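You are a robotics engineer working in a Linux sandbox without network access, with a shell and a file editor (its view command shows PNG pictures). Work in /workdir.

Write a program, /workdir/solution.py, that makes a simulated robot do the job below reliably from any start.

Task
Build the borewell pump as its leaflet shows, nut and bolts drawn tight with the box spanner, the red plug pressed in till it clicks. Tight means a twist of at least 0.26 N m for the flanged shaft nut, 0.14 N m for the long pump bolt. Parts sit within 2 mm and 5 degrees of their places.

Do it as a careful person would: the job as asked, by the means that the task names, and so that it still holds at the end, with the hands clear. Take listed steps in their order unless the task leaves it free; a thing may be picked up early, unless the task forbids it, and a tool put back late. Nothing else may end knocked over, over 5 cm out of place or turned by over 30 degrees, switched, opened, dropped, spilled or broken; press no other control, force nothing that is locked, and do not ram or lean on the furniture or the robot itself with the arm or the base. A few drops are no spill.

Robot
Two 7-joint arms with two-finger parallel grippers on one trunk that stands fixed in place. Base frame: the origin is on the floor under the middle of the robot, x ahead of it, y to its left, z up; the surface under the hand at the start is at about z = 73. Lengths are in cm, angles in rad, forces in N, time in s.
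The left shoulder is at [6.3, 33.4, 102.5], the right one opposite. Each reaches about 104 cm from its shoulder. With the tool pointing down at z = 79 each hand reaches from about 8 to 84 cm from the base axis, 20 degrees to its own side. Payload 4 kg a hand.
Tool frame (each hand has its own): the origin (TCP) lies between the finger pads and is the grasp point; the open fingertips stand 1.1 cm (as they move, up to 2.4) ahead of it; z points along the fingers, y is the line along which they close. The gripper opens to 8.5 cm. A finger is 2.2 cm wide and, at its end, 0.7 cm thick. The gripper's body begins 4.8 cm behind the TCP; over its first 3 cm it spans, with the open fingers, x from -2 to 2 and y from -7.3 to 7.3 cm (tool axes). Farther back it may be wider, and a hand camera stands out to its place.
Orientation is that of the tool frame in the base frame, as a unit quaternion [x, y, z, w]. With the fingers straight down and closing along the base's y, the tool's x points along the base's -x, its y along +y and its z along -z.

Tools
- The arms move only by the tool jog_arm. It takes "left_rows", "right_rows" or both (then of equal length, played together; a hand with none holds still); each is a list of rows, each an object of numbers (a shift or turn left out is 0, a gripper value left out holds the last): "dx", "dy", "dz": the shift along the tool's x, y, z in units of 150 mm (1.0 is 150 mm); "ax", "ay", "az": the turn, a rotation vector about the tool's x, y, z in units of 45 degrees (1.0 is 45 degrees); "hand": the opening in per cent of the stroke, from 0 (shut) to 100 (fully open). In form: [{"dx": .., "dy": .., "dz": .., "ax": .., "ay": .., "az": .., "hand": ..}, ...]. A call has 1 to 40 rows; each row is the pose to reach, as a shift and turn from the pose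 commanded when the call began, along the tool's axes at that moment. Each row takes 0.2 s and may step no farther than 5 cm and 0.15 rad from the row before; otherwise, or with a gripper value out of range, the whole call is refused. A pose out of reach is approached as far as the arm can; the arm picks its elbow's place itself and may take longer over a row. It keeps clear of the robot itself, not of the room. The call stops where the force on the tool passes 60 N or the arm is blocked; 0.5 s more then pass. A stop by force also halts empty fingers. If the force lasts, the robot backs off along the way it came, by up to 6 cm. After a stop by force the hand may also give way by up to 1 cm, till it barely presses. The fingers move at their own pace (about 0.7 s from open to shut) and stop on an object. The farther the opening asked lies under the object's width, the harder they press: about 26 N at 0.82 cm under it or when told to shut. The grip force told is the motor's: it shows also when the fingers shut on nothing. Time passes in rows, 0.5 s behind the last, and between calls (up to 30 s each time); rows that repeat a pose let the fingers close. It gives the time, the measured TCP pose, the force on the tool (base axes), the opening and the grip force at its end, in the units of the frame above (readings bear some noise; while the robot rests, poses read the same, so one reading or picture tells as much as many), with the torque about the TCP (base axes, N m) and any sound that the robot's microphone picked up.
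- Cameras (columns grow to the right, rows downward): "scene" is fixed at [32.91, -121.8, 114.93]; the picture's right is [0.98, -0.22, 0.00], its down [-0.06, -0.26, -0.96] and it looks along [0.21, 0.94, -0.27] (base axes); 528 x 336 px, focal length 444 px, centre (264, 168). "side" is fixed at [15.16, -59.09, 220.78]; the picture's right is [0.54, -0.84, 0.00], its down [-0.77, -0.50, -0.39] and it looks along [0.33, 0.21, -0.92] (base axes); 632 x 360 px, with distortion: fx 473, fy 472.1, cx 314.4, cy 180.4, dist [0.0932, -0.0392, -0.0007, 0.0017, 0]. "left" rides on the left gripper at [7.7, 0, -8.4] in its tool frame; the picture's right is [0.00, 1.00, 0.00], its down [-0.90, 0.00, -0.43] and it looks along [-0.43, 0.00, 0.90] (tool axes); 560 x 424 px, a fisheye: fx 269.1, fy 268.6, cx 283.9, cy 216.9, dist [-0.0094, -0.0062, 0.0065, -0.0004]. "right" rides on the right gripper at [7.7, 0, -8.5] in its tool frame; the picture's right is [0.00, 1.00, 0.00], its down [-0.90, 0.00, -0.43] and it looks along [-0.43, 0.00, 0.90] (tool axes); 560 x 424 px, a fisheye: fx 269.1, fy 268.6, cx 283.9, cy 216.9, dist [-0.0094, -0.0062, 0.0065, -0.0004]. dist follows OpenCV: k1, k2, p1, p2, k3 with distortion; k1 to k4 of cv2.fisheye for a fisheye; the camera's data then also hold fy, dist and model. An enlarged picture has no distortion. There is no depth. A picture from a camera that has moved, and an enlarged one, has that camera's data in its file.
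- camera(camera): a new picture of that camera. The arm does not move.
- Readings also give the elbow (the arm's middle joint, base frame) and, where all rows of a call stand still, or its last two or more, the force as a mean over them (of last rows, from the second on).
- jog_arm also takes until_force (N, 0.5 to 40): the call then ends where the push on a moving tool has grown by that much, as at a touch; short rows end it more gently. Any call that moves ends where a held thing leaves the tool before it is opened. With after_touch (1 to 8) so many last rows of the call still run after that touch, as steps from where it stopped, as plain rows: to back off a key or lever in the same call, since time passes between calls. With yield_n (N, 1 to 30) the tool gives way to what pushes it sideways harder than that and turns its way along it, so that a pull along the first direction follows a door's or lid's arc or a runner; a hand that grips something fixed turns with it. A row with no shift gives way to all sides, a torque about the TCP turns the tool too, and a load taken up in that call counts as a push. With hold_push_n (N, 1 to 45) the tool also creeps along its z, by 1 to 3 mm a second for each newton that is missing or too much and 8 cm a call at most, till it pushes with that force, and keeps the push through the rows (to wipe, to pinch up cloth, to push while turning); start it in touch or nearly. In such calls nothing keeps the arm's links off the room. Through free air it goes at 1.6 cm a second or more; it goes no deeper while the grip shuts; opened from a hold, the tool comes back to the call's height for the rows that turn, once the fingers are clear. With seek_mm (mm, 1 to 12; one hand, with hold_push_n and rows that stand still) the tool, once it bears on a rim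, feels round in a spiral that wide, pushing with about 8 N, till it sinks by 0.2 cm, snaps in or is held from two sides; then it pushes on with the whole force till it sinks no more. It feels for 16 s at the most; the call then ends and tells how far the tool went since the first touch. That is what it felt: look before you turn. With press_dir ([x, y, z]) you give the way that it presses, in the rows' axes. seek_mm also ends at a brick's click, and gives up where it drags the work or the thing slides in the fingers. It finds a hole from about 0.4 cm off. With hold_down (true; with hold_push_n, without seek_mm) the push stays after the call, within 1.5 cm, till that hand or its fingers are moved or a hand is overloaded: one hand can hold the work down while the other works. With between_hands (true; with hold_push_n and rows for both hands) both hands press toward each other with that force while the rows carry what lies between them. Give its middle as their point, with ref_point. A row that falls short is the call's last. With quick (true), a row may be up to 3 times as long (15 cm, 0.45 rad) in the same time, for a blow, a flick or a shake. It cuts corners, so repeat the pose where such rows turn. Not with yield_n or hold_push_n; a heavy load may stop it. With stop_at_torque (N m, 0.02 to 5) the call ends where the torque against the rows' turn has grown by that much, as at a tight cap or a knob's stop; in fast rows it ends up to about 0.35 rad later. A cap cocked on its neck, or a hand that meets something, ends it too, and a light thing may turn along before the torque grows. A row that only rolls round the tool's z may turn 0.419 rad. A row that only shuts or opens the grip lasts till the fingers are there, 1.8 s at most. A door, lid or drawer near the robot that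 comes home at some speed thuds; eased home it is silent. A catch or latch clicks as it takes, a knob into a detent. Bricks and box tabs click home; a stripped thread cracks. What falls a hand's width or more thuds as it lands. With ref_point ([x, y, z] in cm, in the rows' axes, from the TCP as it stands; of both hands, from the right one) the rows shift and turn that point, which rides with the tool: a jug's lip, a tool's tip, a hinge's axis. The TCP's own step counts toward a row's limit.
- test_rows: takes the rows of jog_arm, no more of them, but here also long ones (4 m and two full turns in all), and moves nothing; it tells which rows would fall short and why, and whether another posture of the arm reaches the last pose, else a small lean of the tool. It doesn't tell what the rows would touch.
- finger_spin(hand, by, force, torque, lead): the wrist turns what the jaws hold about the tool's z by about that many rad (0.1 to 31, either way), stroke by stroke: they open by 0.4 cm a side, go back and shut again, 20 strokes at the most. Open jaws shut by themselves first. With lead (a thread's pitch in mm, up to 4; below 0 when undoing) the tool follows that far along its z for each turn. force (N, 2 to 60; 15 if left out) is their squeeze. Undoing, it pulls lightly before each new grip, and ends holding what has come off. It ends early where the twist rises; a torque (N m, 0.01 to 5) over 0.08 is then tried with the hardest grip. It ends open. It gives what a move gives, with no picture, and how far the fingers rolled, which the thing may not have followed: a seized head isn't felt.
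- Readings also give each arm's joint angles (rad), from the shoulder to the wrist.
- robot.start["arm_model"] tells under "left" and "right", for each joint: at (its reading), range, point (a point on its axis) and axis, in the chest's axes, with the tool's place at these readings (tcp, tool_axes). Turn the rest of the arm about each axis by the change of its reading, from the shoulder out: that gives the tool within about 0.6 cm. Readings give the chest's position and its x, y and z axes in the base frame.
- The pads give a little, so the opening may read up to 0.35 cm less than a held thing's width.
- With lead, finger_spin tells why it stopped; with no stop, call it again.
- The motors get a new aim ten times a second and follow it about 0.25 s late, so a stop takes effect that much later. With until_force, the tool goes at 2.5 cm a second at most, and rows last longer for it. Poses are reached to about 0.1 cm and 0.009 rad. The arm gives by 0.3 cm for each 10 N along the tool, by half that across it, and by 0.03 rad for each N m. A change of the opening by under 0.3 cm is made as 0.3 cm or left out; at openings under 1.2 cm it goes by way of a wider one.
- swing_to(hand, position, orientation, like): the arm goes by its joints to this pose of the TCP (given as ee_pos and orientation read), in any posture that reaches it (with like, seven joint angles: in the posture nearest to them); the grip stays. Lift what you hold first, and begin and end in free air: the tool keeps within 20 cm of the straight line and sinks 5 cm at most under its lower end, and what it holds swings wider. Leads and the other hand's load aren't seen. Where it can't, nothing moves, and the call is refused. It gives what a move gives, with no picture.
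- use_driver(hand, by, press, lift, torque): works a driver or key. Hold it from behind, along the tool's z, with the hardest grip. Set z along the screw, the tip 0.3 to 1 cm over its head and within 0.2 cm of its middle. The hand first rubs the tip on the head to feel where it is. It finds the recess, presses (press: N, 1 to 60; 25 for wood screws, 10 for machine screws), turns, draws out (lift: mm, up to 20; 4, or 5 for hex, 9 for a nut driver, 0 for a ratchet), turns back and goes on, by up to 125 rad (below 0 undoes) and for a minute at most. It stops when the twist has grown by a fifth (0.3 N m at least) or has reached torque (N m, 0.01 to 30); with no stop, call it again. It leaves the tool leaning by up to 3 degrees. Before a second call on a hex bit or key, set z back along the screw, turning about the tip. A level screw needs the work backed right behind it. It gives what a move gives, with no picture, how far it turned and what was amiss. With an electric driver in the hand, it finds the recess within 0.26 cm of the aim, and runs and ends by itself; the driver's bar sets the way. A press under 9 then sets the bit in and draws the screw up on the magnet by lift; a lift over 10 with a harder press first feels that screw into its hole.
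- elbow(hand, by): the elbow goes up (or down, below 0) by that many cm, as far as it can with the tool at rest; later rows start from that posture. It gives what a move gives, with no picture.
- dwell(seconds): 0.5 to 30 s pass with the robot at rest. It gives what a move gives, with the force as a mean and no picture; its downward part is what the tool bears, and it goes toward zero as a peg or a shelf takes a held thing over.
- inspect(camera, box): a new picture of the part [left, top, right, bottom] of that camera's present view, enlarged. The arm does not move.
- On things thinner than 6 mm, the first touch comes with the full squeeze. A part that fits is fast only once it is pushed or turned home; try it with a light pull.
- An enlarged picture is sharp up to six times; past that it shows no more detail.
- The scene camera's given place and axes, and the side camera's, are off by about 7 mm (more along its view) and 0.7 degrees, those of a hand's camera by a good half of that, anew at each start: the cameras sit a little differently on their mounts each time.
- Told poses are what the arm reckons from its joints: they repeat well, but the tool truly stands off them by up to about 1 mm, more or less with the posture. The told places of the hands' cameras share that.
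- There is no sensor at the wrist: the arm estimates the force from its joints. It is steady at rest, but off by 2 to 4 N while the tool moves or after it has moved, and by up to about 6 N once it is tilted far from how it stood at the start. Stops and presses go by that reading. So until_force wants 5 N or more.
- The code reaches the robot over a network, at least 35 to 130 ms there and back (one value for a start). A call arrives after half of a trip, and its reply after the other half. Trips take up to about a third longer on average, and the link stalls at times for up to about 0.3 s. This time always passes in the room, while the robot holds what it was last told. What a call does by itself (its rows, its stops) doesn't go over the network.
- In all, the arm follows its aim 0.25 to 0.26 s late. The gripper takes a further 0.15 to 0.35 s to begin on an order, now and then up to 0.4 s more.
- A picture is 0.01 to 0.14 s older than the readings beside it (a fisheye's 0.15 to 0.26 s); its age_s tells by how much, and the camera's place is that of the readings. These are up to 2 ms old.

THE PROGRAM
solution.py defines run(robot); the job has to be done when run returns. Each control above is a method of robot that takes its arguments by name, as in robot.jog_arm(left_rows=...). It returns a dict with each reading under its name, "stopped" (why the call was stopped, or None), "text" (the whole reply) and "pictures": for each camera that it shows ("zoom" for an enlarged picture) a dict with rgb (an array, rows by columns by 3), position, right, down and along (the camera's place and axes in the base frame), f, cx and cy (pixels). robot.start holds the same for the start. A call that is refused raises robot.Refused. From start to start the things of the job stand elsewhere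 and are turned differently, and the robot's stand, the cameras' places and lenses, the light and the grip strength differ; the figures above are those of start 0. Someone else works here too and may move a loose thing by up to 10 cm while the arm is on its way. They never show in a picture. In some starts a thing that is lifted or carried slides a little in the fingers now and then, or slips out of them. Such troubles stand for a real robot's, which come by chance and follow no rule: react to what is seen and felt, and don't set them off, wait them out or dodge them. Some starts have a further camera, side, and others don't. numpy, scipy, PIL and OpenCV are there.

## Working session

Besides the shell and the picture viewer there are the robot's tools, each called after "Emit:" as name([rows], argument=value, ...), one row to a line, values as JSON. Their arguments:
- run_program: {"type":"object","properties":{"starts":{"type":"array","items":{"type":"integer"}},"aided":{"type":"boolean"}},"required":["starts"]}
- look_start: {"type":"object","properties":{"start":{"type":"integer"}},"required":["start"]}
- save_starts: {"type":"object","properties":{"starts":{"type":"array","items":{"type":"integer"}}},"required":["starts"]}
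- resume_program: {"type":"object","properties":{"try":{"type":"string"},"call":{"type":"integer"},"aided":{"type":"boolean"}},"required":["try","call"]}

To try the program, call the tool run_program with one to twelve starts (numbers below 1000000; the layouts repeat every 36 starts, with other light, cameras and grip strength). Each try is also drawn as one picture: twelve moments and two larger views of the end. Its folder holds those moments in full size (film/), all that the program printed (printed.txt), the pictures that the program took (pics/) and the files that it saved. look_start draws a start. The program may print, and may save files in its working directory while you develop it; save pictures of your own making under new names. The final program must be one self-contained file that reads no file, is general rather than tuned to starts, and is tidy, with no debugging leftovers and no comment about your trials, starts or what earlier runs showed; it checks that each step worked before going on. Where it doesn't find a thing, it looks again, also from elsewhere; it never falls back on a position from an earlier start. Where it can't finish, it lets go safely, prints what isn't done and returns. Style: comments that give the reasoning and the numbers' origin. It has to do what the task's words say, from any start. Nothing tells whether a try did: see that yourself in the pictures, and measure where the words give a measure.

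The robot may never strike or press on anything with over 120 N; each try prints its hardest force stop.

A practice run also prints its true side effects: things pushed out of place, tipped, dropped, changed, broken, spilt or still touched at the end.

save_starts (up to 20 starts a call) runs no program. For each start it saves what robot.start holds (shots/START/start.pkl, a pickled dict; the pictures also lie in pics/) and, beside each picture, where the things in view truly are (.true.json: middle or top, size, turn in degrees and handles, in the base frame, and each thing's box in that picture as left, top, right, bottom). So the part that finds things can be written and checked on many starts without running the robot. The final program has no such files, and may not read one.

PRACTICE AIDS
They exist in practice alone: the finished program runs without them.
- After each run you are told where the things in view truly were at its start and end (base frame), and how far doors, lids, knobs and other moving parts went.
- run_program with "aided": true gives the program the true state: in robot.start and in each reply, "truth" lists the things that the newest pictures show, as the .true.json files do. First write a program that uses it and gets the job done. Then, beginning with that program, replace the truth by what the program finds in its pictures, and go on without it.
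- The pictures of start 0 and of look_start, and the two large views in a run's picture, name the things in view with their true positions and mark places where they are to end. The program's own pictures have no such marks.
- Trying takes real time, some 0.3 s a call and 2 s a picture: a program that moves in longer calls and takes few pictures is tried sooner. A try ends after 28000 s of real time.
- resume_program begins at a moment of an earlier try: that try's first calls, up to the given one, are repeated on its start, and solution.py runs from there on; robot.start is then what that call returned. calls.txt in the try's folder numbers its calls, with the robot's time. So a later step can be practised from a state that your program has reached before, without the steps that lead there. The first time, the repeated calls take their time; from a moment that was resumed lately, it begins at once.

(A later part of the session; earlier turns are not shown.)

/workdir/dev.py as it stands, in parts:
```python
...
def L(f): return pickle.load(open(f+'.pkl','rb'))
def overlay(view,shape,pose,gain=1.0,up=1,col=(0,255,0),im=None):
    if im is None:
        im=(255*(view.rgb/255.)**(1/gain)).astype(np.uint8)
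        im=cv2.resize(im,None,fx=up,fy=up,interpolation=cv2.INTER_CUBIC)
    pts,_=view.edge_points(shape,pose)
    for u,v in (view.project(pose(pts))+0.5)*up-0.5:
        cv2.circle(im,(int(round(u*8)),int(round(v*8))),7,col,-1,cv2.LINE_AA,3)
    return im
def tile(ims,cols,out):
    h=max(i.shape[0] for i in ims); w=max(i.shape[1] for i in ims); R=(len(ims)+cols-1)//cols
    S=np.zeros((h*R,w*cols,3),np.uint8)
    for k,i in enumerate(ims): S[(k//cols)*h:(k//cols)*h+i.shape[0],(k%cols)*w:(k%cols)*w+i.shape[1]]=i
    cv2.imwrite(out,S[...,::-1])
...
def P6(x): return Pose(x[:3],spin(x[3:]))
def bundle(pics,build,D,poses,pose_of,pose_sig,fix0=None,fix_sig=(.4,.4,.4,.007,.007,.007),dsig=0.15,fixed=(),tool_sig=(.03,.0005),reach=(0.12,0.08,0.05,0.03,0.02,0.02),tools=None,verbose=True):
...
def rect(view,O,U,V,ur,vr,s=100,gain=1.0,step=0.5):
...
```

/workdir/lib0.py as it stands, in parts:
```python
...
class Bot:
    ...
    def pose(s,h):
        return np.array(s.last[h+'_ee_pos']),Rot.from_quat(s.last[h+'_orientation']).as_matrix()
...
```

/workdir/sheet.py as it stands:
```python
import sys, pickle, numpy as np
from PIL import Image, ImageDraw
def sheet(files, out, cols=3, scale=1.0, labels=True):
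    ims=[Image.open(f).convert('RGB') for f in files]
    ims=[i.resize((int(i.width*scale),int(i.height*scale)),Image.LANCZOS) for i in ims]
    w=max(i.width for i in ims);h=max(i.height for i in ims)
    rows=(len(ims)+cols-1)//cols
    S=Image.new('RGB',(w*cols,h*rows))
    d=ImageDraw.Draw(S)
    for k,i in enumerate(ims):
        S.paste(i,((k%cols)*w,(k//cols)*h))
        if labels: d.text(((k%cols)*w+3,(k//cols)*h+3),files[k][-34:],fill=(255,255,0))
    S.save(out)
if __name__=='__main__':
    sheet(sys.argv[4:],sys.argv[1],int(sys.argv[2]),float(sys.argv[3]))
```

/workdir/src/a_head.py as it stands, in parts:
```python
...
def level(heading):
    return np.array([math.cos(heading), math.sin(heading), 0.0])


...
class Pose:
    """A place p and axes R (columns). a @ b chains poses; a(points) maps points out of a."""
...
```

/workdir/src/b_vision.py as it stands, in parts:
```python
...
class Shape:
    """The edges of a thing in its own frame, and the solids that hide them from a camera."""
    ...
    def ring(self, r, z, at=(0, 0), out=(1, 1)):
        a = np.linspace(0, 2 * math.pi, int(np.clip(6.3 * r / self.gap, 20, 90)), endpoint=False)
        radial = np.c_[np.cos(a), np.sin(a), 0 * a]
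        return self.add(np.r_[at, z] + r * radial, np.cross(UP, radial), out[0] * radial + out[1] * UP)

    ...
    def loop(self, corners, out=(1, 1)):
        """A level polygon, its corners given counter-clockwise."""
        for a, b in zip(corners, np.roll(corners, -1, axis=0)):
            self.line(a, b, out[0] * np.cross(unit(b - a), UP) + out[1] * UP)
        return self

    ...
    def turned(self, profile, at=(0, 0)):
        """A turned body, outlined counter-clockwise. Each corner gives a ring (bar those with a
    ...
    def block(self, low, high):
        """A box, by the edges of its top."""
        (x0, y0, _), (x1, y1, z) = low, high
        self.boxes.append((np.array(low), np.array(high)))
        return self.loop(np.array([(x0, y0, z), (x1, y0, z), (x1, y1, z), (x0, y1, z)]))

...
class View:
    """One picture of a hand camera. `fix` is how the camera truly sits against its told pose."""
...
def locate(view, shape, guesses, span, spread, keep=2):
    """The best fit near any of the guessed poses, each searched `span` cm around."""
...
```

```bash
cd /workdir && cat m2.py ex1.py && ls start0/pics shots/3 shots/3/pics runs/007_start3 runs/005_start3 runs/004_start3 && cat shots/3/pics/*scene*.true.json | head -80
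```

```text
from dev import *
fix=P6(np.load('fix3.npy'))
def prof(d,spec):
    return [tuple(d.get(v,v) if isinstance(v,str) else v for v in c) for c in spec]
SP={
'bowl':([[('a',0),(2.9,0),('R','z0'),('r1','z0'),('r1','z2'),('r3',2.45),('r4',2.45),('r4','z5'),('r6','z5')],[('h','p0'),('pr','p0'),('pr','p1'),('h','p1')]],
   dict(a=2.75,R=2.9,z0=2.0,r1=2.64,z2=2.35,r3=2.53,r4=2.4,z5=0.48,r6=2.68,h=1.0,p0=1.45,p1=1.6,pr=2.12)),
'valve':([[('a',0),(2.9,0),('R','z0'),('r1','z0'),('r1','z2'),('r3',3.85),('r4',3.85),('r4','f'),('h2','f'),('h','f2'),('h','f3'),('r4','f3',0),('r4','z5'),('r6','z5')]],
   dict(a=2.75,R=2.9,z0=3.4,r1=2.64,z2=3.75,r3=2.53,r4=2.4,z5=0.48,r6=2.68,h=1.35,h2=1.45,f=2.95,f2=2.85,f3=2.6)),
'imp':([[(0.6,0,0),('b',0),('b','z1'),('R','z1'),('R','z2'),('h','z2'),('h',2.0),(0.6,2.0,0)]],dict(b=1.3,z1=0.5,R=2.25,z2=1.2,h=0.9)),
'poppet':([[(0,0),('a',0),('b','z0'),('b','z1'),('R','z1'),('R','z2'),('c','z2'),('c','z3'),('e','z4'),('s','z4'),('s','z5'),('t',2.6),(0,2.6)]],dict(a=1.15,b=1.28,z0=0.15,z1=.6,R=1.9,z2=.78,c=1.8,z3=.95,e=1.6,z4=1.1,s=.65,z5=2.5,t=.55)),
'head':([[('a',0),(2.9,0),('R','z0'),('r1','z1'),('n','z1'),('n','z2'),('n2',4.2),('m2',4.2),('m','z3'),('m','c'),(2.4,'c',0),(2.4,.48),(2.68,.48)],[('lh','l0'),('lr','l0'),('lr','l1'),('l2','l1'),('lh','l3')]],
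   dict(a=2.75,R=2.9,z0=2.4,r1=2.7,z1=2.6,n=1.65,z2=4.1,n2=1.55,m2=1.38,m=1.28,z3=4.1,c=2.2,lh=.3,l0=.5,lr=.76,l1=2.6,l2=.5,l3=2.3)),
'sleeve':([[('a',0),('R',0),('R',1.2),('b',1.2),('c','z')]],dict(a=.72,R=.95,b=.75,c=.67,z=1.12)),
'washer':([[('a',0),('R',0),('R',.4),('b',.4),('a','z')]],dict(a=.68,R=1.5,b=.74,z=.34)),
'nut':([[('a',0),('R',0),('R','z1'),('b','z2'),(.5,'z2',0),(.5,1.0,0),('a',1.0)]],dict(a=.3,R=.95,z1=.14,b=.88,z2=.2)),
}
def builder(n):
    def build(d):
        s=Shape()
        for k,sp in enumerate(SP[n][0]):
            if n=='head' and k==1:
                for x in (-4,4): s.turned(prof(d,sp),(x,0))
            else: s.turned(prof(d,sp))
        if n=='nut': s.hexagon(1.0,1.0,phase=0)
        return s
    return build
def Rd(y=0): return about_z(y)@np.diag([-1.,1,-1])
G={'imp':(74.2,1.8),'bowl':(74,5.8),'valve':(75,5.8),'poppet':(74.6,1.28),'head':(73.7,5.8),'sleeve':(73.4,1.9),'nut':(74.55,1.0),'washer':(74.3,3)}
Z0={'nut':74.2,'washer':74.5}
TOP={'imp':(39.5,-33.9),'bowl':(33.8,-52.5),'valve':(70,-35),'sleeve':(52.2,-15.2),'nut':(63.7,-13.5)}
ims=[]
for n in sys.argv[1:]:
    zt,w=G[n]; dz=zt+fingertip(w)-Z0.get(n,73)
    T=Pose([50,-20,100],Rd()); obj=Pose([50,-20,100-dz]); T2=Pose([50,-20,100],Rd()@spin([-0.8,0,0]))
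    d='runs/006_start3/'
    pics=[L(d+n+'_held'),L(d+n+'_side'),L(d+n+'_under')]; tools=[(T,w),(T,w),(T2,w)]
    poses=[obj,obj,T2@T.inv()@obj]
    if n in TOP: pics.append(L('runs/004_start3/'+n+'_top')); tools.append((None,8)); poses.append(Pose([*TOP[n],Z0.get(n,73)]))
    b=builder(n); s=b(SP[n][1]); 
    for i,p in enumerate(pics):
        v=View(p,fix if i in(0,3) else None,*tools[i])
        a=unit(v.cam.p-poses[i].p)
        f=locate(v,s,[poses[i].moved(a*k) for k in (-1.2,-.8,-.4,-.2,0,.2,.4,.8,1.2)],1.0,[.5,.5,.5,.01,.01,.01]); 
        if i in (0,3): p.update(position=v.cam.p,right=v.cam.R[:,0],down=v.cam.R[:,1],along=v.cam.R[:,2])
        else:  # move the camera, not the part, so that the fingers still hide the right places
            p['position']=p['position']-(f.pose.p-poses[i].p); f.pose=Pose(poses[i].p,f.pose.R)
        poses[i]=f.pose
    print('==',n,poses[0].p-obj.p, poses[3].p if len(poses)>3 else '')
    sig=[[.05,.05,.05,.01,.01,.02],[.3,.3,.3,.02,.02,.02],[.3,.3,.3,.02,.02,.02],[.1,.1,.03,.001,.001,.02]][:len(poses)]
    D,poses,_,views,err=bundle(pics,b,SP[n][1],poses,list(range(len(pics))),sig,fix_sig=[0]*6,tool_sig=(0,0),tools=tools,reach=(.1,.08,.05,.04,.03,.02,.02),dsig=.1)
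    s=b(D); ims+=[overlay(v,s,p,gain=1.8 if i in(1,2) or n=='imp' else 1,up=.8) for i,(v,p) in enumerate(zip(views,poses))]+[np.zeros((5,5,3),np.uint8)]*(4-len(poses))
tile(ims,4,'v/b.png')
def run(robot):
    b=Bot(robot)
    b.move('left',[45,30,112])
    h='right'; t=math.radians(25.5)
    swing(b,h,[55,-30,100],RH(0,t),[0,0.3,0,1.8,0,0.8,0]); J(b,h,'swing')
    B=np.array([57,-30,73.])
    for k,(psi,tt,d) in enumerate([(0,25.5,(0,0,30)),(60,25.5,(0,0,30)),(-60,25.5,(0,0,30)),(0,0,(8,0,30)),(90,0,(0,8,30)),(-90,0,(0,-8,30)),(0,45,(-6,0,28)),(0,25.5,(2,0,22))]):
        R=RH(math.radians(psi),math.radians(tt))
        b.move(h,cam_pose(B+d,R),R); J(b,h,'cal%d'%k)
        shot(b,h,B+[0,0,6],90 if k<7 else 60,'cal%d'%k)
    R=RH(0.3,t)
    b.move(h,[55,-25,100],R)
    for k,(C,P,half) in enumerate([((66,-12,106),(64,-11,74),60),((72,-9,107),(72,-7,80),90),((68,-3,107),(72,-3,84),90),((66,-30,115),(82,-30,85),210)]):
        b.move(h,cam_pose(C,R),R); J(b,h,'rack%d'%k)
        shot(b,h,P,half,'rack%d'%k)
    # spanner
    R=RH(0,math.radians(12))
    grip(b,h,50)
    b.move(h,[66,-10.5,100],R)
    G=np.array([72,-10.3,82.5])
    b.move(h,G-2.4*R[:,2]+[0,0,6],R); J(b,h,'over spanner')
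    shot(b,h,G,90,'sp_over')
    b.move(h,[60,-15,100],R)
    # gripper from the left hand
    RL=Rtilt(1.0,-np.pi/2)
    b.move(h,[50,-25,95],RH(0,0))
    swing(b,'left',[50,8,104],RL)
    b.move('left',cam_pose([50,15,103],RL),RL)
    for n,psi,w in (('a',0,100),('b',90,100),('c',90,15),('d',-90,60)):
        b.move(h,[50,-25,95],RH(math.radians(psi),0),hand=w); grip(b,h,w); J(b,h,n)
        shot(b,'left',[50,-25,106],110,'g'+n)
    b.move(h,[50,-25,95],RH(0,0),hand=100)
    for w in (100,80,68,53,35,22,12,0):
        r=grip(b,h,w); print(w,r['right_gripper_width'])
        shot(b,'left',[50,-25,95],45,'tip%d'%w)
        shot(b,'right',[50,-25,95],130,'own%d'%w)
runs/004_start3:
base_top.pkl
base_top.png
base_top2.pkl
base_top2.png
bowl_top.pkl
bowl_top.png
calls.txt
film
film.png
head_top.pkl
head_top.png
imp_side.pkl
imp_side.png
imp_top.pkl
imp_top.png
nut_top.pkl
nut_top.png
pics
plug_top.pkl
plug_top.png
printed.txt
sleeve_top.pkl
sleeve_top.png
solution.py
valve_top.pkl
valve_top.png
washer_top.pkl
washer_top.png

runs/005_start3:
base_side.pkl
base_side.png
base_side2.pkl
base_side2.png
bolt_side.pkl
bolt_side.png
calls.txt
film
film.png
pics
plug_side.pkl
plug_side.png
poppet_side.pkl
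poppet_side.png
printed.txt
rack_side.pkl
rack_side.png
rack_top.pkl
rack_top.png
shaft_side.pkl
shaft_side.png
shaft_side2.pkl
shaft_side2.png
solution.py
spanner_side.pkl
spanner_side.png
tray_side.pkl
tray_side.png

runs/007_start3:
cal0.pkl
cal0.png
cal1.pkl
cal1.png
cal2.pkl
cal2.png
cal3.pkl
cal3.png
cal4.pkl
cal4.png
cal5.pkl
cal5.png
cal6.pkl
cal6.png
cal7.pkl
cal7.png
calls.txt
film
film.png
ga.pkl
ga.png
gb.pkl
gb.png
gc.pkl
gc.png
gd.pkl
gd.png
own0.pkl
own0.png
own100.pkl
own100.png
own12.pkl
own12.png
own22.pkl
own22.png
own35.pkl
own35.png
own53.pkl
own53.png
own68.pkl
own68.png
own80.pkl
own80.png
pics
printed.txt
rack0.pkl
rack0.png
rack1.pkl
rack1.png
rack2.pkl
rack2.png
rack3.pkl
rack3.png
solution.py
sp_over.pkl
sp_over.png
tip0.pkl
tip0.png
tip100.pkl
tip100.png
tip12.pkl
tip12.png
tip22.pkl
tip22.png
tip35.pkl
tip35.png
tip53.pkl
tip53.png
tip68.pkl
tip68.png
tip80.pkl
tip80.png

shots/3:
pics
start.pkl

shots/3/pics:
000_left.json
000_left.png
000_left.true.json
000_right.json
000_right.png
000_right.true.json
000_scene.json
000_scene.png
000_scene.true.json
000_side.json
000_side.png
000_side.true.json

start0/pics:
000_left.json
000_left.png
000_right.json
000_right.png
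000_scene.json
000_scene.png
000_side.json
000_side.png
{"time_s": 0.0, "things": [{"name": "fibre thrust washer", "centre": [63.7, -8.8, 74.7], "size": [3.0, 3.0, 0.4], "yaw": -90.0, "tilt": 0, "foot_top_z": [74.5, 74.9], "box": [200, 174, 210, 179]}, {"name": "black stage impeller", "centre": [39.5, -33.9, 74.0], "size": [4.5, 4.5, 2.0], "yaw": -161.0, "tilt": 0, "foot_top_z": [73.0, 75.0], "box": [189, 238, 210, 252]}, {"name": "cream diffuser bowl", "centre": [33.8, -52.5, 74.2], "size": [5.8, 5.8, 2.4], "yaw": 55.0, "tilt": 0, "foot_top_z": [73.0, 75.5], "box": [227, 278, 258, 308]}, {"name": "black stage impeller", "centre": [45.3, 8.7, 74.0], "size": [4.5, 4.5, 2.0], "yaw": -5.0, "tilt": 0, "foot_top_z": [73.0, 75.0], "box": [109, 178, 125, 187]}, {"name": "cream diffuser bowl", "centre": [62.9, -46.7, 74.2], "size": [5.8, 5.8, 2.4], "yaw": -102.0, "tilt": 0, "foot_top_z": [73.0, 75.5], "box": [296, 212, 321, 233]}, {"name": "black stage impeller", "centre": [48.0, -25.2, 74.0], "size": [4.5, 4.5, 2.0], "yaw": -23.0, "tilt": 0, "foot_top_z": [73.0, 75.0], "box": [193, 212, 211, 223]}, {"name": "cream diffuser bowl", "centre": [42.9, -42.7, 74.2], "size": [5.8, 5.8, 2.4], "yaw": -33.0, "tilt": 0, "foot_top_z": [73.0, 75.5], "box": [225, 240, 253, 264]}, {"name": "black stage impeller", "centre": [53.3, -5.1, 74.0], "size": [4.5, 4.5, 2.0], "yaw": 174.0, "tilt": 0, "foot_top_z": [73.0, 75.0], "box": [161, 182, 177, 192]}, {"name": "cream diffuser bowl", "centre": [47.1, -65.3, 74.2], "size": [5.8, 5.8, 2.4], "yaw": -49.0, "tilt": 0, "foot_top_z": [73.0, 75.5], "box": [325, 273, 357, 302]}, {"name": "bronze shaft sleeve", "centre": [52.2, -15.2, 73.6], "size": [1.9, 1.9, 1.2], "yaw": -99.0, "tilt": 0, "foot_top_z": [73.0, 74.2], "box": [185, 197, 193, 204]}, {"name":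 "grey valve body", "centre": [70.0, -35.0, 74.9], "size": [5.8, 5.8, 3.8], "yaw": -175.0, "tilt": 0, "foot_top_z": [73.0, 76.9], "box": [278, 184, 300, 206]}, {"name": "blue valve poppet", "centre": [70.8, -24.1, 74.3], "size": [3.8, 3.8, 2.6], "yaw": -152.0, "tilt": 0, "foot_top_z": [73.0, 75.6], "box": [254, 180, 267, 190]}, {"name": "brass discharge head", "centre": [62.3, -72.6, 75.1], "size": [9.5, 5.8, 4.2], "yaw": -27.0, "tilt": 0, "foot_top_z": [73.0, 77.2], "box": [391, 248, 432, 279]}, {"name": "flanged shaft nut", "centre": [63.7, -13.5, 74.7], "size": [1.9, 1.9, 1.0], "yaw": -90.0, "tilt": 0, "foot_top_z": [74.2, 75.2]}, {"name": "long pump bolt", "centre": [71.8, -0.5, 81.7], "size": [1.3, 1.3, 16.6], "yaw": -90.0, "tilt": 2, "foot_top_z": [73.4, 90.0], "box": [202, 115, 207, 154]}, {"name": "long pump bolt", "centre": [72.2, -4.6, 81.7], "size": [1.3, 1.3, 16.6], "yaw": -90.0, "tilt": 2, "foot_top_z": [73.4, 90.0], "box": [212, 117, 217, 157]}]}
```

View /workdir/start0/pics/000_scene.png

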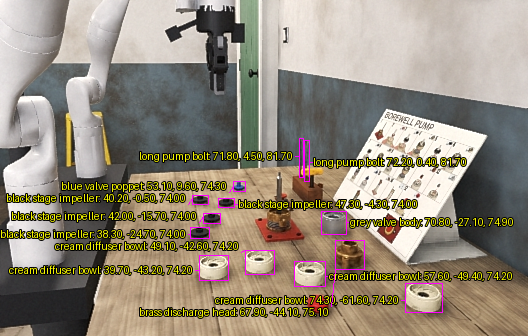

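View /workdir/start0/pics/000_side.png

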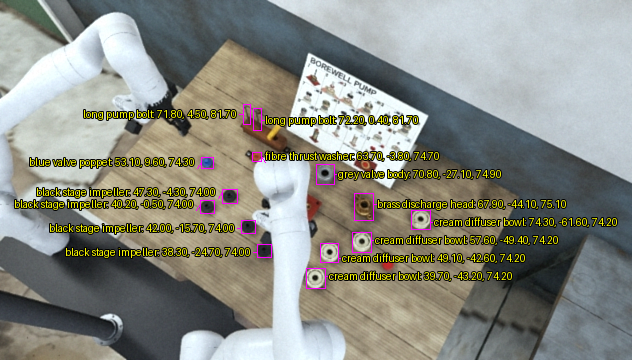

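```bash
cd /workdir && python3 sheet.py v/s.png 4 0.7 runs/005_start3/{rack_side,spanner_side,tray_side,plug_side}.png runs/004_start3/{plug_top,imp_top,base_top}.png runs/007_start3/sp_over.png && ls runs/003_start3 runs/002_start3 runs/006_start3 && for k in 0 1 2 3 4 5 6 7 8 9 10 11; do python3 - <<E
import json,glob
T={}
for f in glob.glob('shots/$k/pics/*.true.json'):
    for t in json.load(open(f))['things']: T[(t['name'],tuple(t['centre']))]=t
print($k,' '.join('%s(%.0f,%.0f)'%(n.split()[-1][:4],c[0],c[1]) for n,c in sorted(T)))
E
done
```

```text
runs/002_start3:
calls.txt
film
film.png
leaf.pkl
leaf.png
leafz0.pkl
leafz0.png
pics
printed.txt
scenez.pkl
scenez.png
solution.py

runs/003_start3:
calls.txt
film
film.png
leaf.pkl
leaf.png
lz0.pkl
lz0.png
lz1.pkl
lz1.png
lz2.pkl
lz2.png
lz3.pkl
lz3.png
lz4.pkl
lz4.png
lz5.pkl
lz5.png
lz6.pkl
lz6.png
lz7.pkl
lz7.png
lz8.pkl
lz8.png
pics
printed.txt
solution.py

runs/006_start3:
bowl_held.pkl
bowl_held.png
bowl_side.pkl
bowl_side.png
bowl_under.pkl
bowl_under.png
calls.txt
film
film.png
head_held.pkl
head_held.png
head_side.pkl
head_side.png
head_under.pkl
head_under.png
imp_held.pkl
imp_held.png
imp_side.pkl
imp_side.png
imp_under.pkl
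imp_under.png
nut_held.pkl
nut_held.png
nut_side.pkl
nut_side.png
nut_under.pkl
nut_under.png
pics
poppet_held.pkl
poppet_held.png
poppet_side.pkl
poppet_side.png
poppet_under.pkl
poppet_under.png
printed.txt
sleeve_held.pkl
sleeve_held.png
sleeve_side.pkl
sleeve_side.png
sleeve_under.pkl
sleeve_under.png
solution.py
valve_held.pkl
valve_held.png
valve_side.pkl
valve_side.png
valve_under.pkl
valve_under.png
washer_held.pkl
washer_held.png
washer_side.pkl
washer_side.png
washer_under.pkl
washer_under.png
0 impe(38,-25) impe(40,-0) impe(42,-16) impe(47,-4) popp(53,10) head(68,-44) slee(79,7) bowl(40,-43) bowl(49,-43) bowl(58,-49) bowl(74,-62) wash(64,-4) nut(64,-8) body(71,-27) bolt(72,4) bolt(72,0)
1 impe(43,-10) impe(62,17) impe(72,-17) impe(77,14) popp(64,7) head(80,-56) slee(52,-7) bowl(27,-41) bowl(36,-22) bowl(49,-43) bowl(50,-59) wash(64,-4) nut(64,-8) body(64,-52) bolt(72,4) bolt(72,0)
2 impe(41,-12) impe(50,-10) impe(58,10) impe(72,-21) popp(47,14) head(48,-71) slee(89,3) bowl(40,-59) bowl(42,-42) bowl(47,-23) bowl(64,-37) wash(64,-4) nut(64,-8) body(54,-40) bolt(72,4) bolt(72,0)
3 impe(40,-34) impe(45,9) impe(48,-25) impe(53,-5) popp(71,-24) head(62,-73) slee(52,-15) bowl(34,-52) bowl(43,-43) bowl(47,-65) bowl(63,-47) wash(64,-9) nut(64,-14) body(70,-35) bolt(72,-0) bolt(72,-5)
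4 impe(51,-28) impe(59,12) impe(67,3) impe(73,-40) popp(57,1) head(69,-62) slee(71,-20) bowl(44,-36) bowl(46,-75) bowl(47,-58) bowl(84,-61) wash(69,-9) nut(69,-14) body(51,-45) bolt(77,-0) bolt(77,-5)
5 impe(38,-25) impe(51,-36) impe(69,14) impe(73,-27) popp(54,18) head(77,-55) slee(57,8) bowl(32,-52) bowl(52,-43) bowl(53,-7) bowl(69,-16) wash(64,-4) nut(64,-10) body(66,-33) bolt(72,4) bolt(72,0)
6 impe(28,8) impe(44,9) impe(49,-14) impe(74,-21) popp(62,14) head(69,-63) slee(54,2) bowl(42,-54) bowl(45,-32) bowl(55,-46) bowl(65,-48) wash(64,-4) nut(64,-8) body(30,-36) bolt(72,4) bolt(72,0)
7 impe(41,-29) impe(52,-38) impe(65,12) impe(67,-17) popp(42,3) head(50,-50) slee(46,-5) bowl(51,-62) bowl(61,-41) bowl(69,-41) bowl(71,-27) wash(64,-4) nut(64,-8) body(73,-62) bolt(72,4) bolt(72,0)
8 impe(38,-10) impe(55,-40) impe(64,14) impe(66,-17) popp(84,-0) head(68,-48) slee(41,11) bowl(40,-56) bowl(46,-34) bowl(50,-54) bowl(52,-10) wash(64,-4) nut(64,-8) body(43,-67) bolt(72,4) bolt(72,0)
9 impe(39,7) impe(54,6) impe(66,-36) impe(81,-0) popp(78,11) head(69,-47) slee(46,1) bowl(42,-26) bowl(46,-50) bowl(64,-64) bowl(69,-21) wash(64,-4) nut(64,-8) body(56,-40) bolt(72,4) bolt(72,0)
10 impe(44,-8) impe(50,-16) impe(69,-29) impe(70,-17) popp(63,9) head(44,-66) slee(54,-9) bowl(38,-38) bowl(52,-37) bowl(54,-53) bowl(61,-42) wash(64,-4) nut(64,-8) body(36,-24) bolt(72,4) bolt(72,0)
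11 impe(31,2) impe(31,-24) impe(52,-4) impe(63,11) popp(63,18) head(58,-71) slee(77,1) bowl(40,-48) bowl(54,-54) bowl(59,-37) bowl(68,-34) wash(64,-4) nut(64,-8) body(69,-17) bolt(72,4) bolt(72,0)
```

View /workdir/v/s.png

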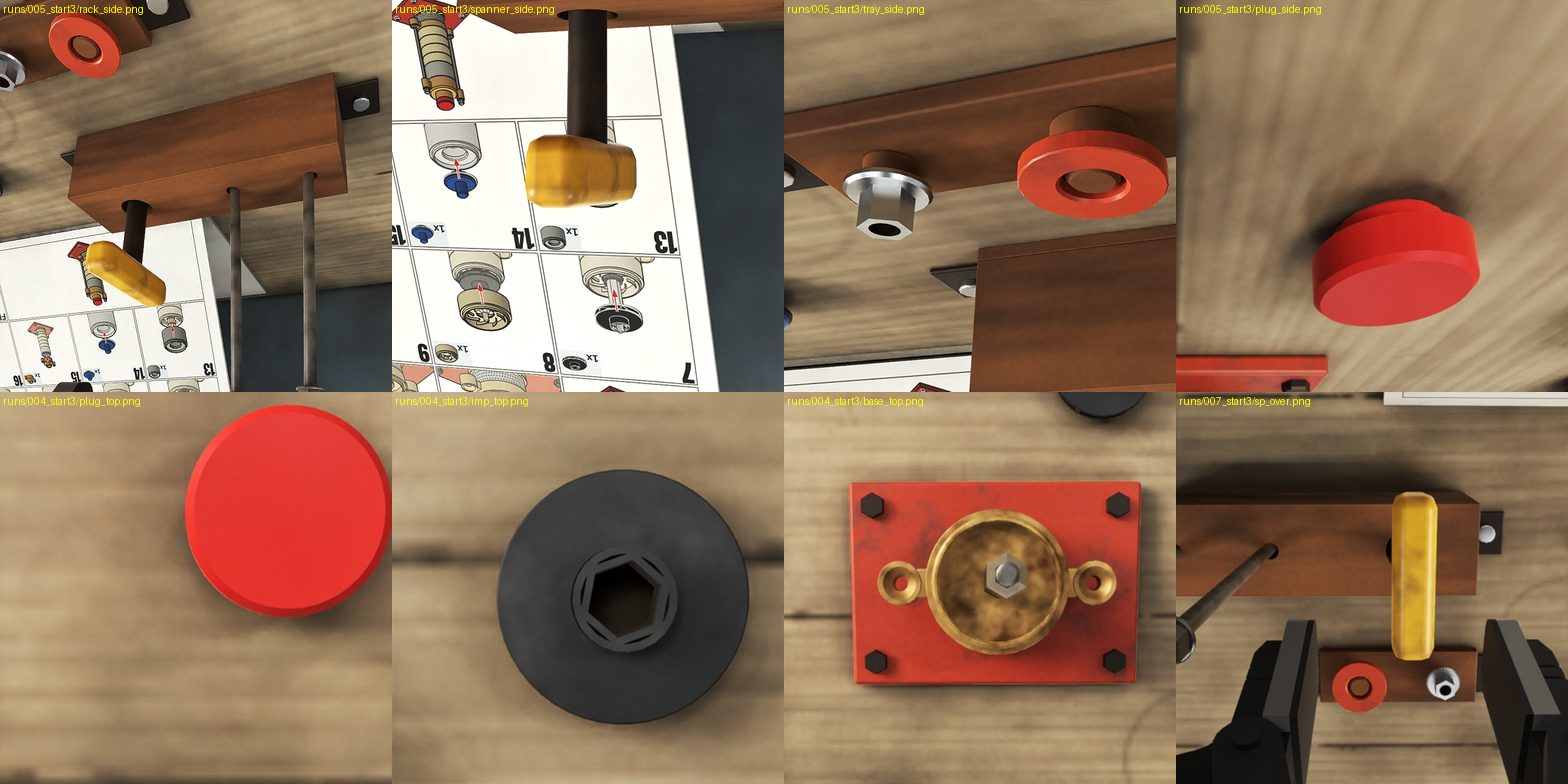

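```bash
cd /workdir && python3 sheet.py v/s2.png 3 0.8 runs/003_start3/lz{0,1,2,3,4,5,6,7,8}.png
```

```text
(no output)
```

View /workdir/v/s2.png

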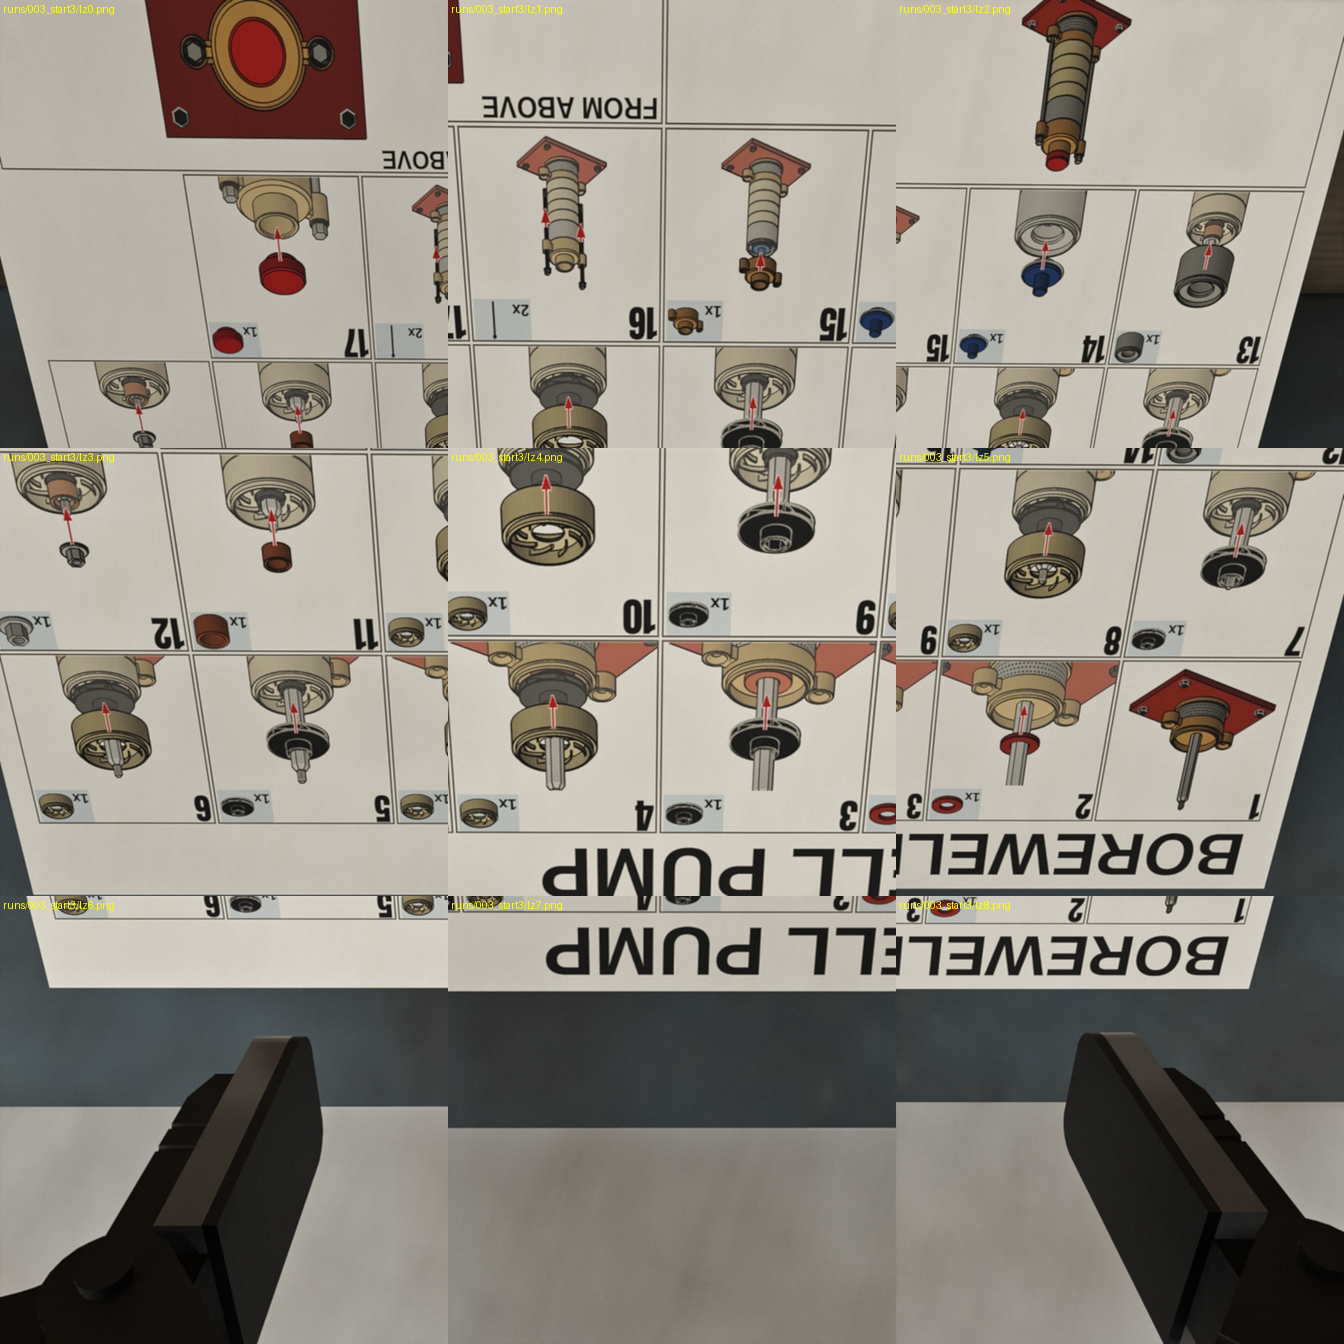

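```bash
cd /workdir && python3 - <<'E'
from dev import *
fix=P6(np.load('fix3.npy'))
ims=[]
v=View(L('runs/004_start3/imp_top'),fix)
s=Shape().turned([(0.6,0,0),(1.3,0),(1.3,.5),(2.25,.5),(2.25,1.2),(.9,1.2),(.9,2),(.6,2,0)])
f=locate(v,s,[Pose([39.5,-33.9,73])],1,[.5,.5,.1,.001,.001,0]); print(f.pose.p,f.score)
ims.append(rect(v,f.pose.p+[0,0,2],level(-161*DEG),level(-71*DEG),(-1.2,1.2),(-1.2,1.2),220,2.0,0.1))
for n in ('imp_held','imp_under'):
    p=L('runs/006_start3/'+n); ims.append((255*(p['rgb']/255.)**(1/2.2)).astype(np.uint8))
def build(d):
    g=type('D',(),d)
    return Shape().turned([(0,0),(g.a,0),(g.s,g.z0),(g.s,g.z1),(g.R,g.z1),(g.R,g.z2),(g.t,g.z3),(0,g.z3)])
D=dict(a=1.2,s=1.3,z0=.1,z1=.7,R=1.8,z2=1.55,t=1.65,z3=1.7)
pics=[L('runs/004_start3/plug_top'),L('runs/005_start3/plug_side')]
D,poses,_,views,err=bundle(pics,build,D,[Pose([53.86,-45.1,73])],[0,0],[.3,.3,0,0,0,0],fix,fix_sig=[0]*6,reach=(.3,.2,.15,.1,.06,.04,.03,.02),tool_sig=(.03,.0005),dsig=.2)
print(poses[0].p)
ims+=[overlay(v,build(D),poses[0]) for v in views]
tile(ims,3,'v/a.png')
E
```

```text
[ 39.451 -33.938  72.894] 0.8288216065745664
score 0.81 fix [-0.774  0.004 -1.004] [-0.005  0.33   0.097] sd [0. 0. 0.] [0. 0. 0.]
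{'a': 1.249, 's': 1.252, 'z0': 0.003, 'z1': 0.634, 'R': 1.797, 'z2': 1.551, 't': 1.648, 'z3': 1.704}
  sd {'a': 0.023, 's': 0.025, 'z0': 0.031, 'z1': 0.022, 'z2': 0.02, 'z3': 0.019}
[ 53.885 -45.09   73.   ]
```

View /workdir/v/a.png

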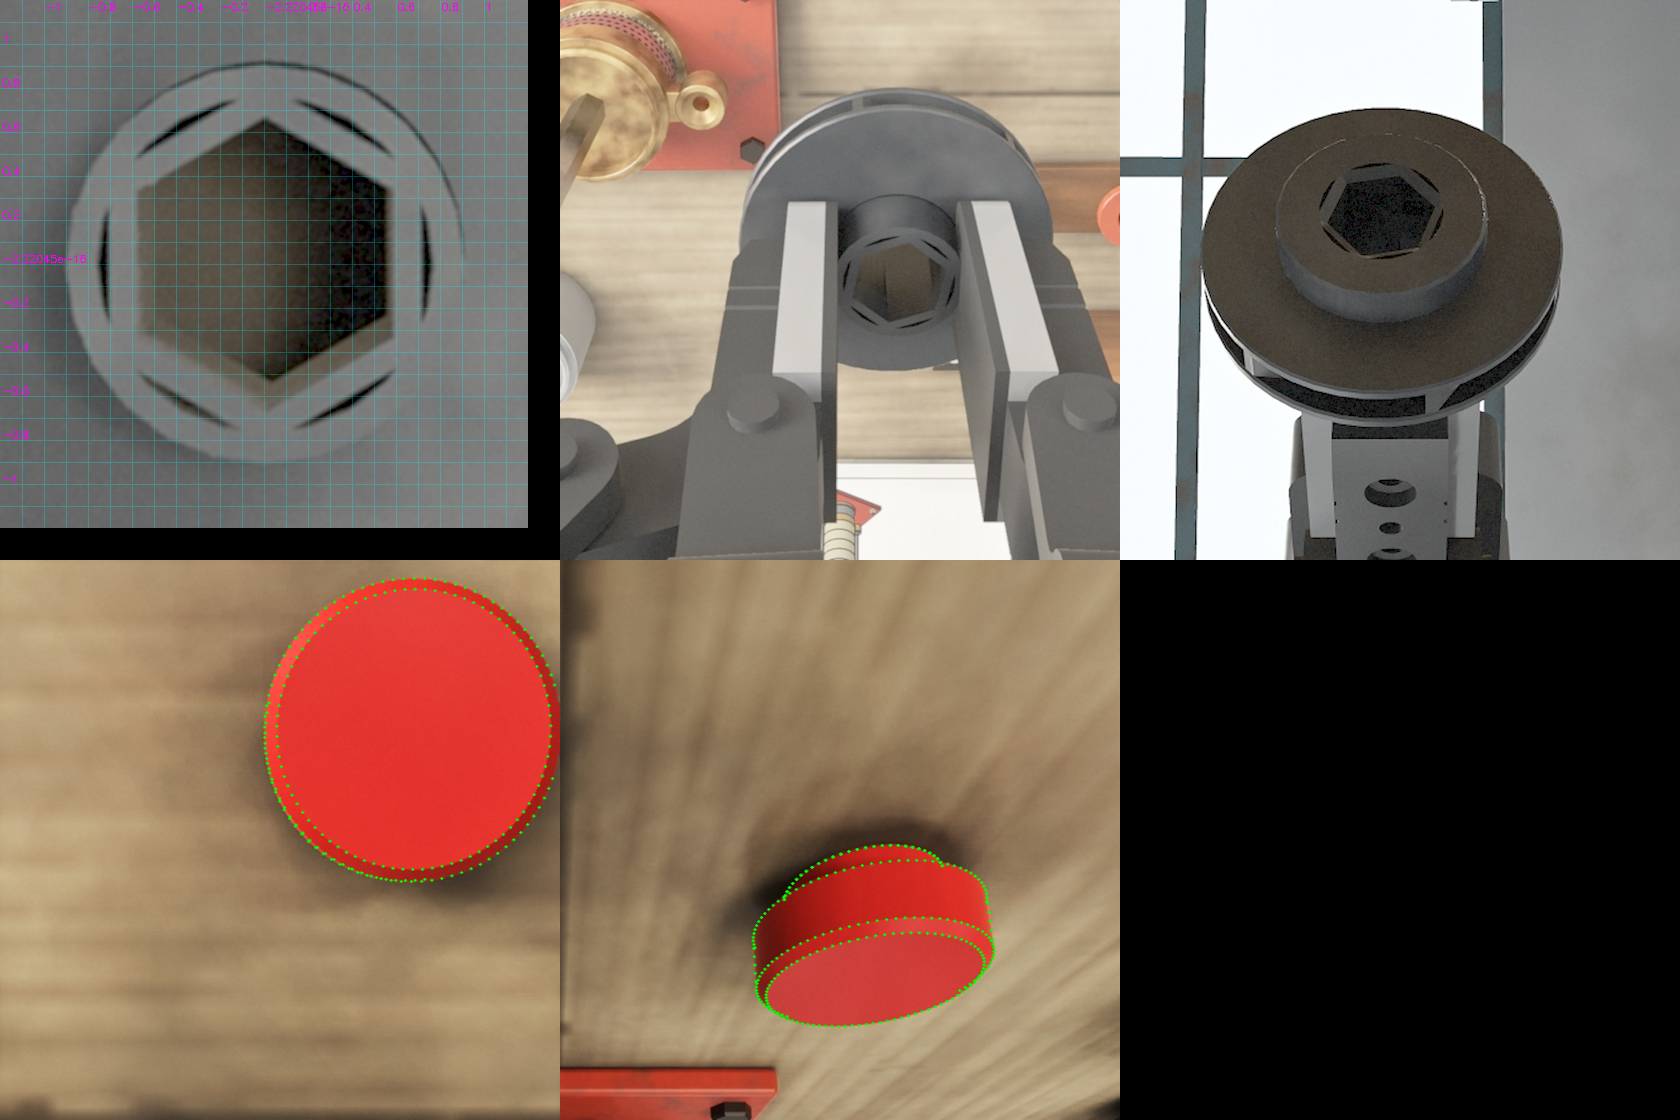

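```bash
cd /workdir && python3 - <<'E'
from dev import *
fix=P6(np.load('fix3.npy'))
F=['runs/007_start3/'+n for n in ('rack0','rack1','rack2','sp_over')]+['runs/005_start3/'+n for n in ('rack_side','rack_top','spanner_side','tray_side')]
pics=[L(f) for f in F]
def build(d):
    g=type('D',(),d); s=Shape(0.25)
    s.block((g.x0,g.y0,0),(g.x1,g.y1,g.z))
    s.loop(np.array([(g.x0,g.y0,0),(g.x1,g.y0,0),(g.x1,g.y1,0),(g.x0,g.y1,0)]),(1,0))
    s.ring(g.r,g.z+.01,(g.hx,g.hy),(-1,1)); s.ring(g.br,g.z+.01,(g.hx,g.b1),(-1,1)); s.ring(g.br,g.z+.01,(g.hx,g.b2),(-1,1))
    s.block((g.tx0,g.ty0,0),(g.tx1,g.ty1,g.tz))
    return s
D=dict(x0=12.35,x1=16.75,y0=15.55,y1=31.55,z=4.4,r=1.0,hx=14.55,hy=18.85,br=.38,b1=25.2,b2=29.7,tx0=4.7,tx1=7.85,ty0=14.5,ty1=23.4,tz=.6)
D,poses,_,views,err=bundle(pics,build,D,[Pose([57.54,-30,73])],[0]*len(pics),[0]*6,fix,fix_sig=[0]*6,reach=(.3,.2,.15,.1,.06,.04,.03,.02),tool_sig=(.04,.001),dsig=.2)
tile([overlay(v,build(D),poses[0],up=.75,gain=1.5) for v in views],4,'v/a.png')
E
```

```text
score 0.45 fix [-0.774  0.004 -1.004] [-0.005  0.33   0.097] sd [0. 0. 0.] [0. 0. 0.]
{'x0': 12.372, 'x1': 16.744, 'y0': 15.491, 'y1': 31.498, 'z': 4.433, 'r': 0.985, 'hx': 14.553, 'hy': 18.81, 'br': 0.384, 'b1': 25.193, 'b2': 29.71, 'tx0': 4.698, 'tx1': 7.832, 'ty0': 14.491, 'ty1': 23.497, 'tz': 0.579}
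  sd {'x0': 0.022, 'x1': 0.024, 'y0': 0.025, 'y1': 0.026, 'z': 0.03, 'r': 0.016, 'hx': 0.024, 'hy': 0.027, 'b1': 0.026, 'b2': 0.029, 'tx0': 0.022, 'tx1': 0.022, 'ty0': 0.026, 'ty1': 0.024, 'tz': 0.03}
```

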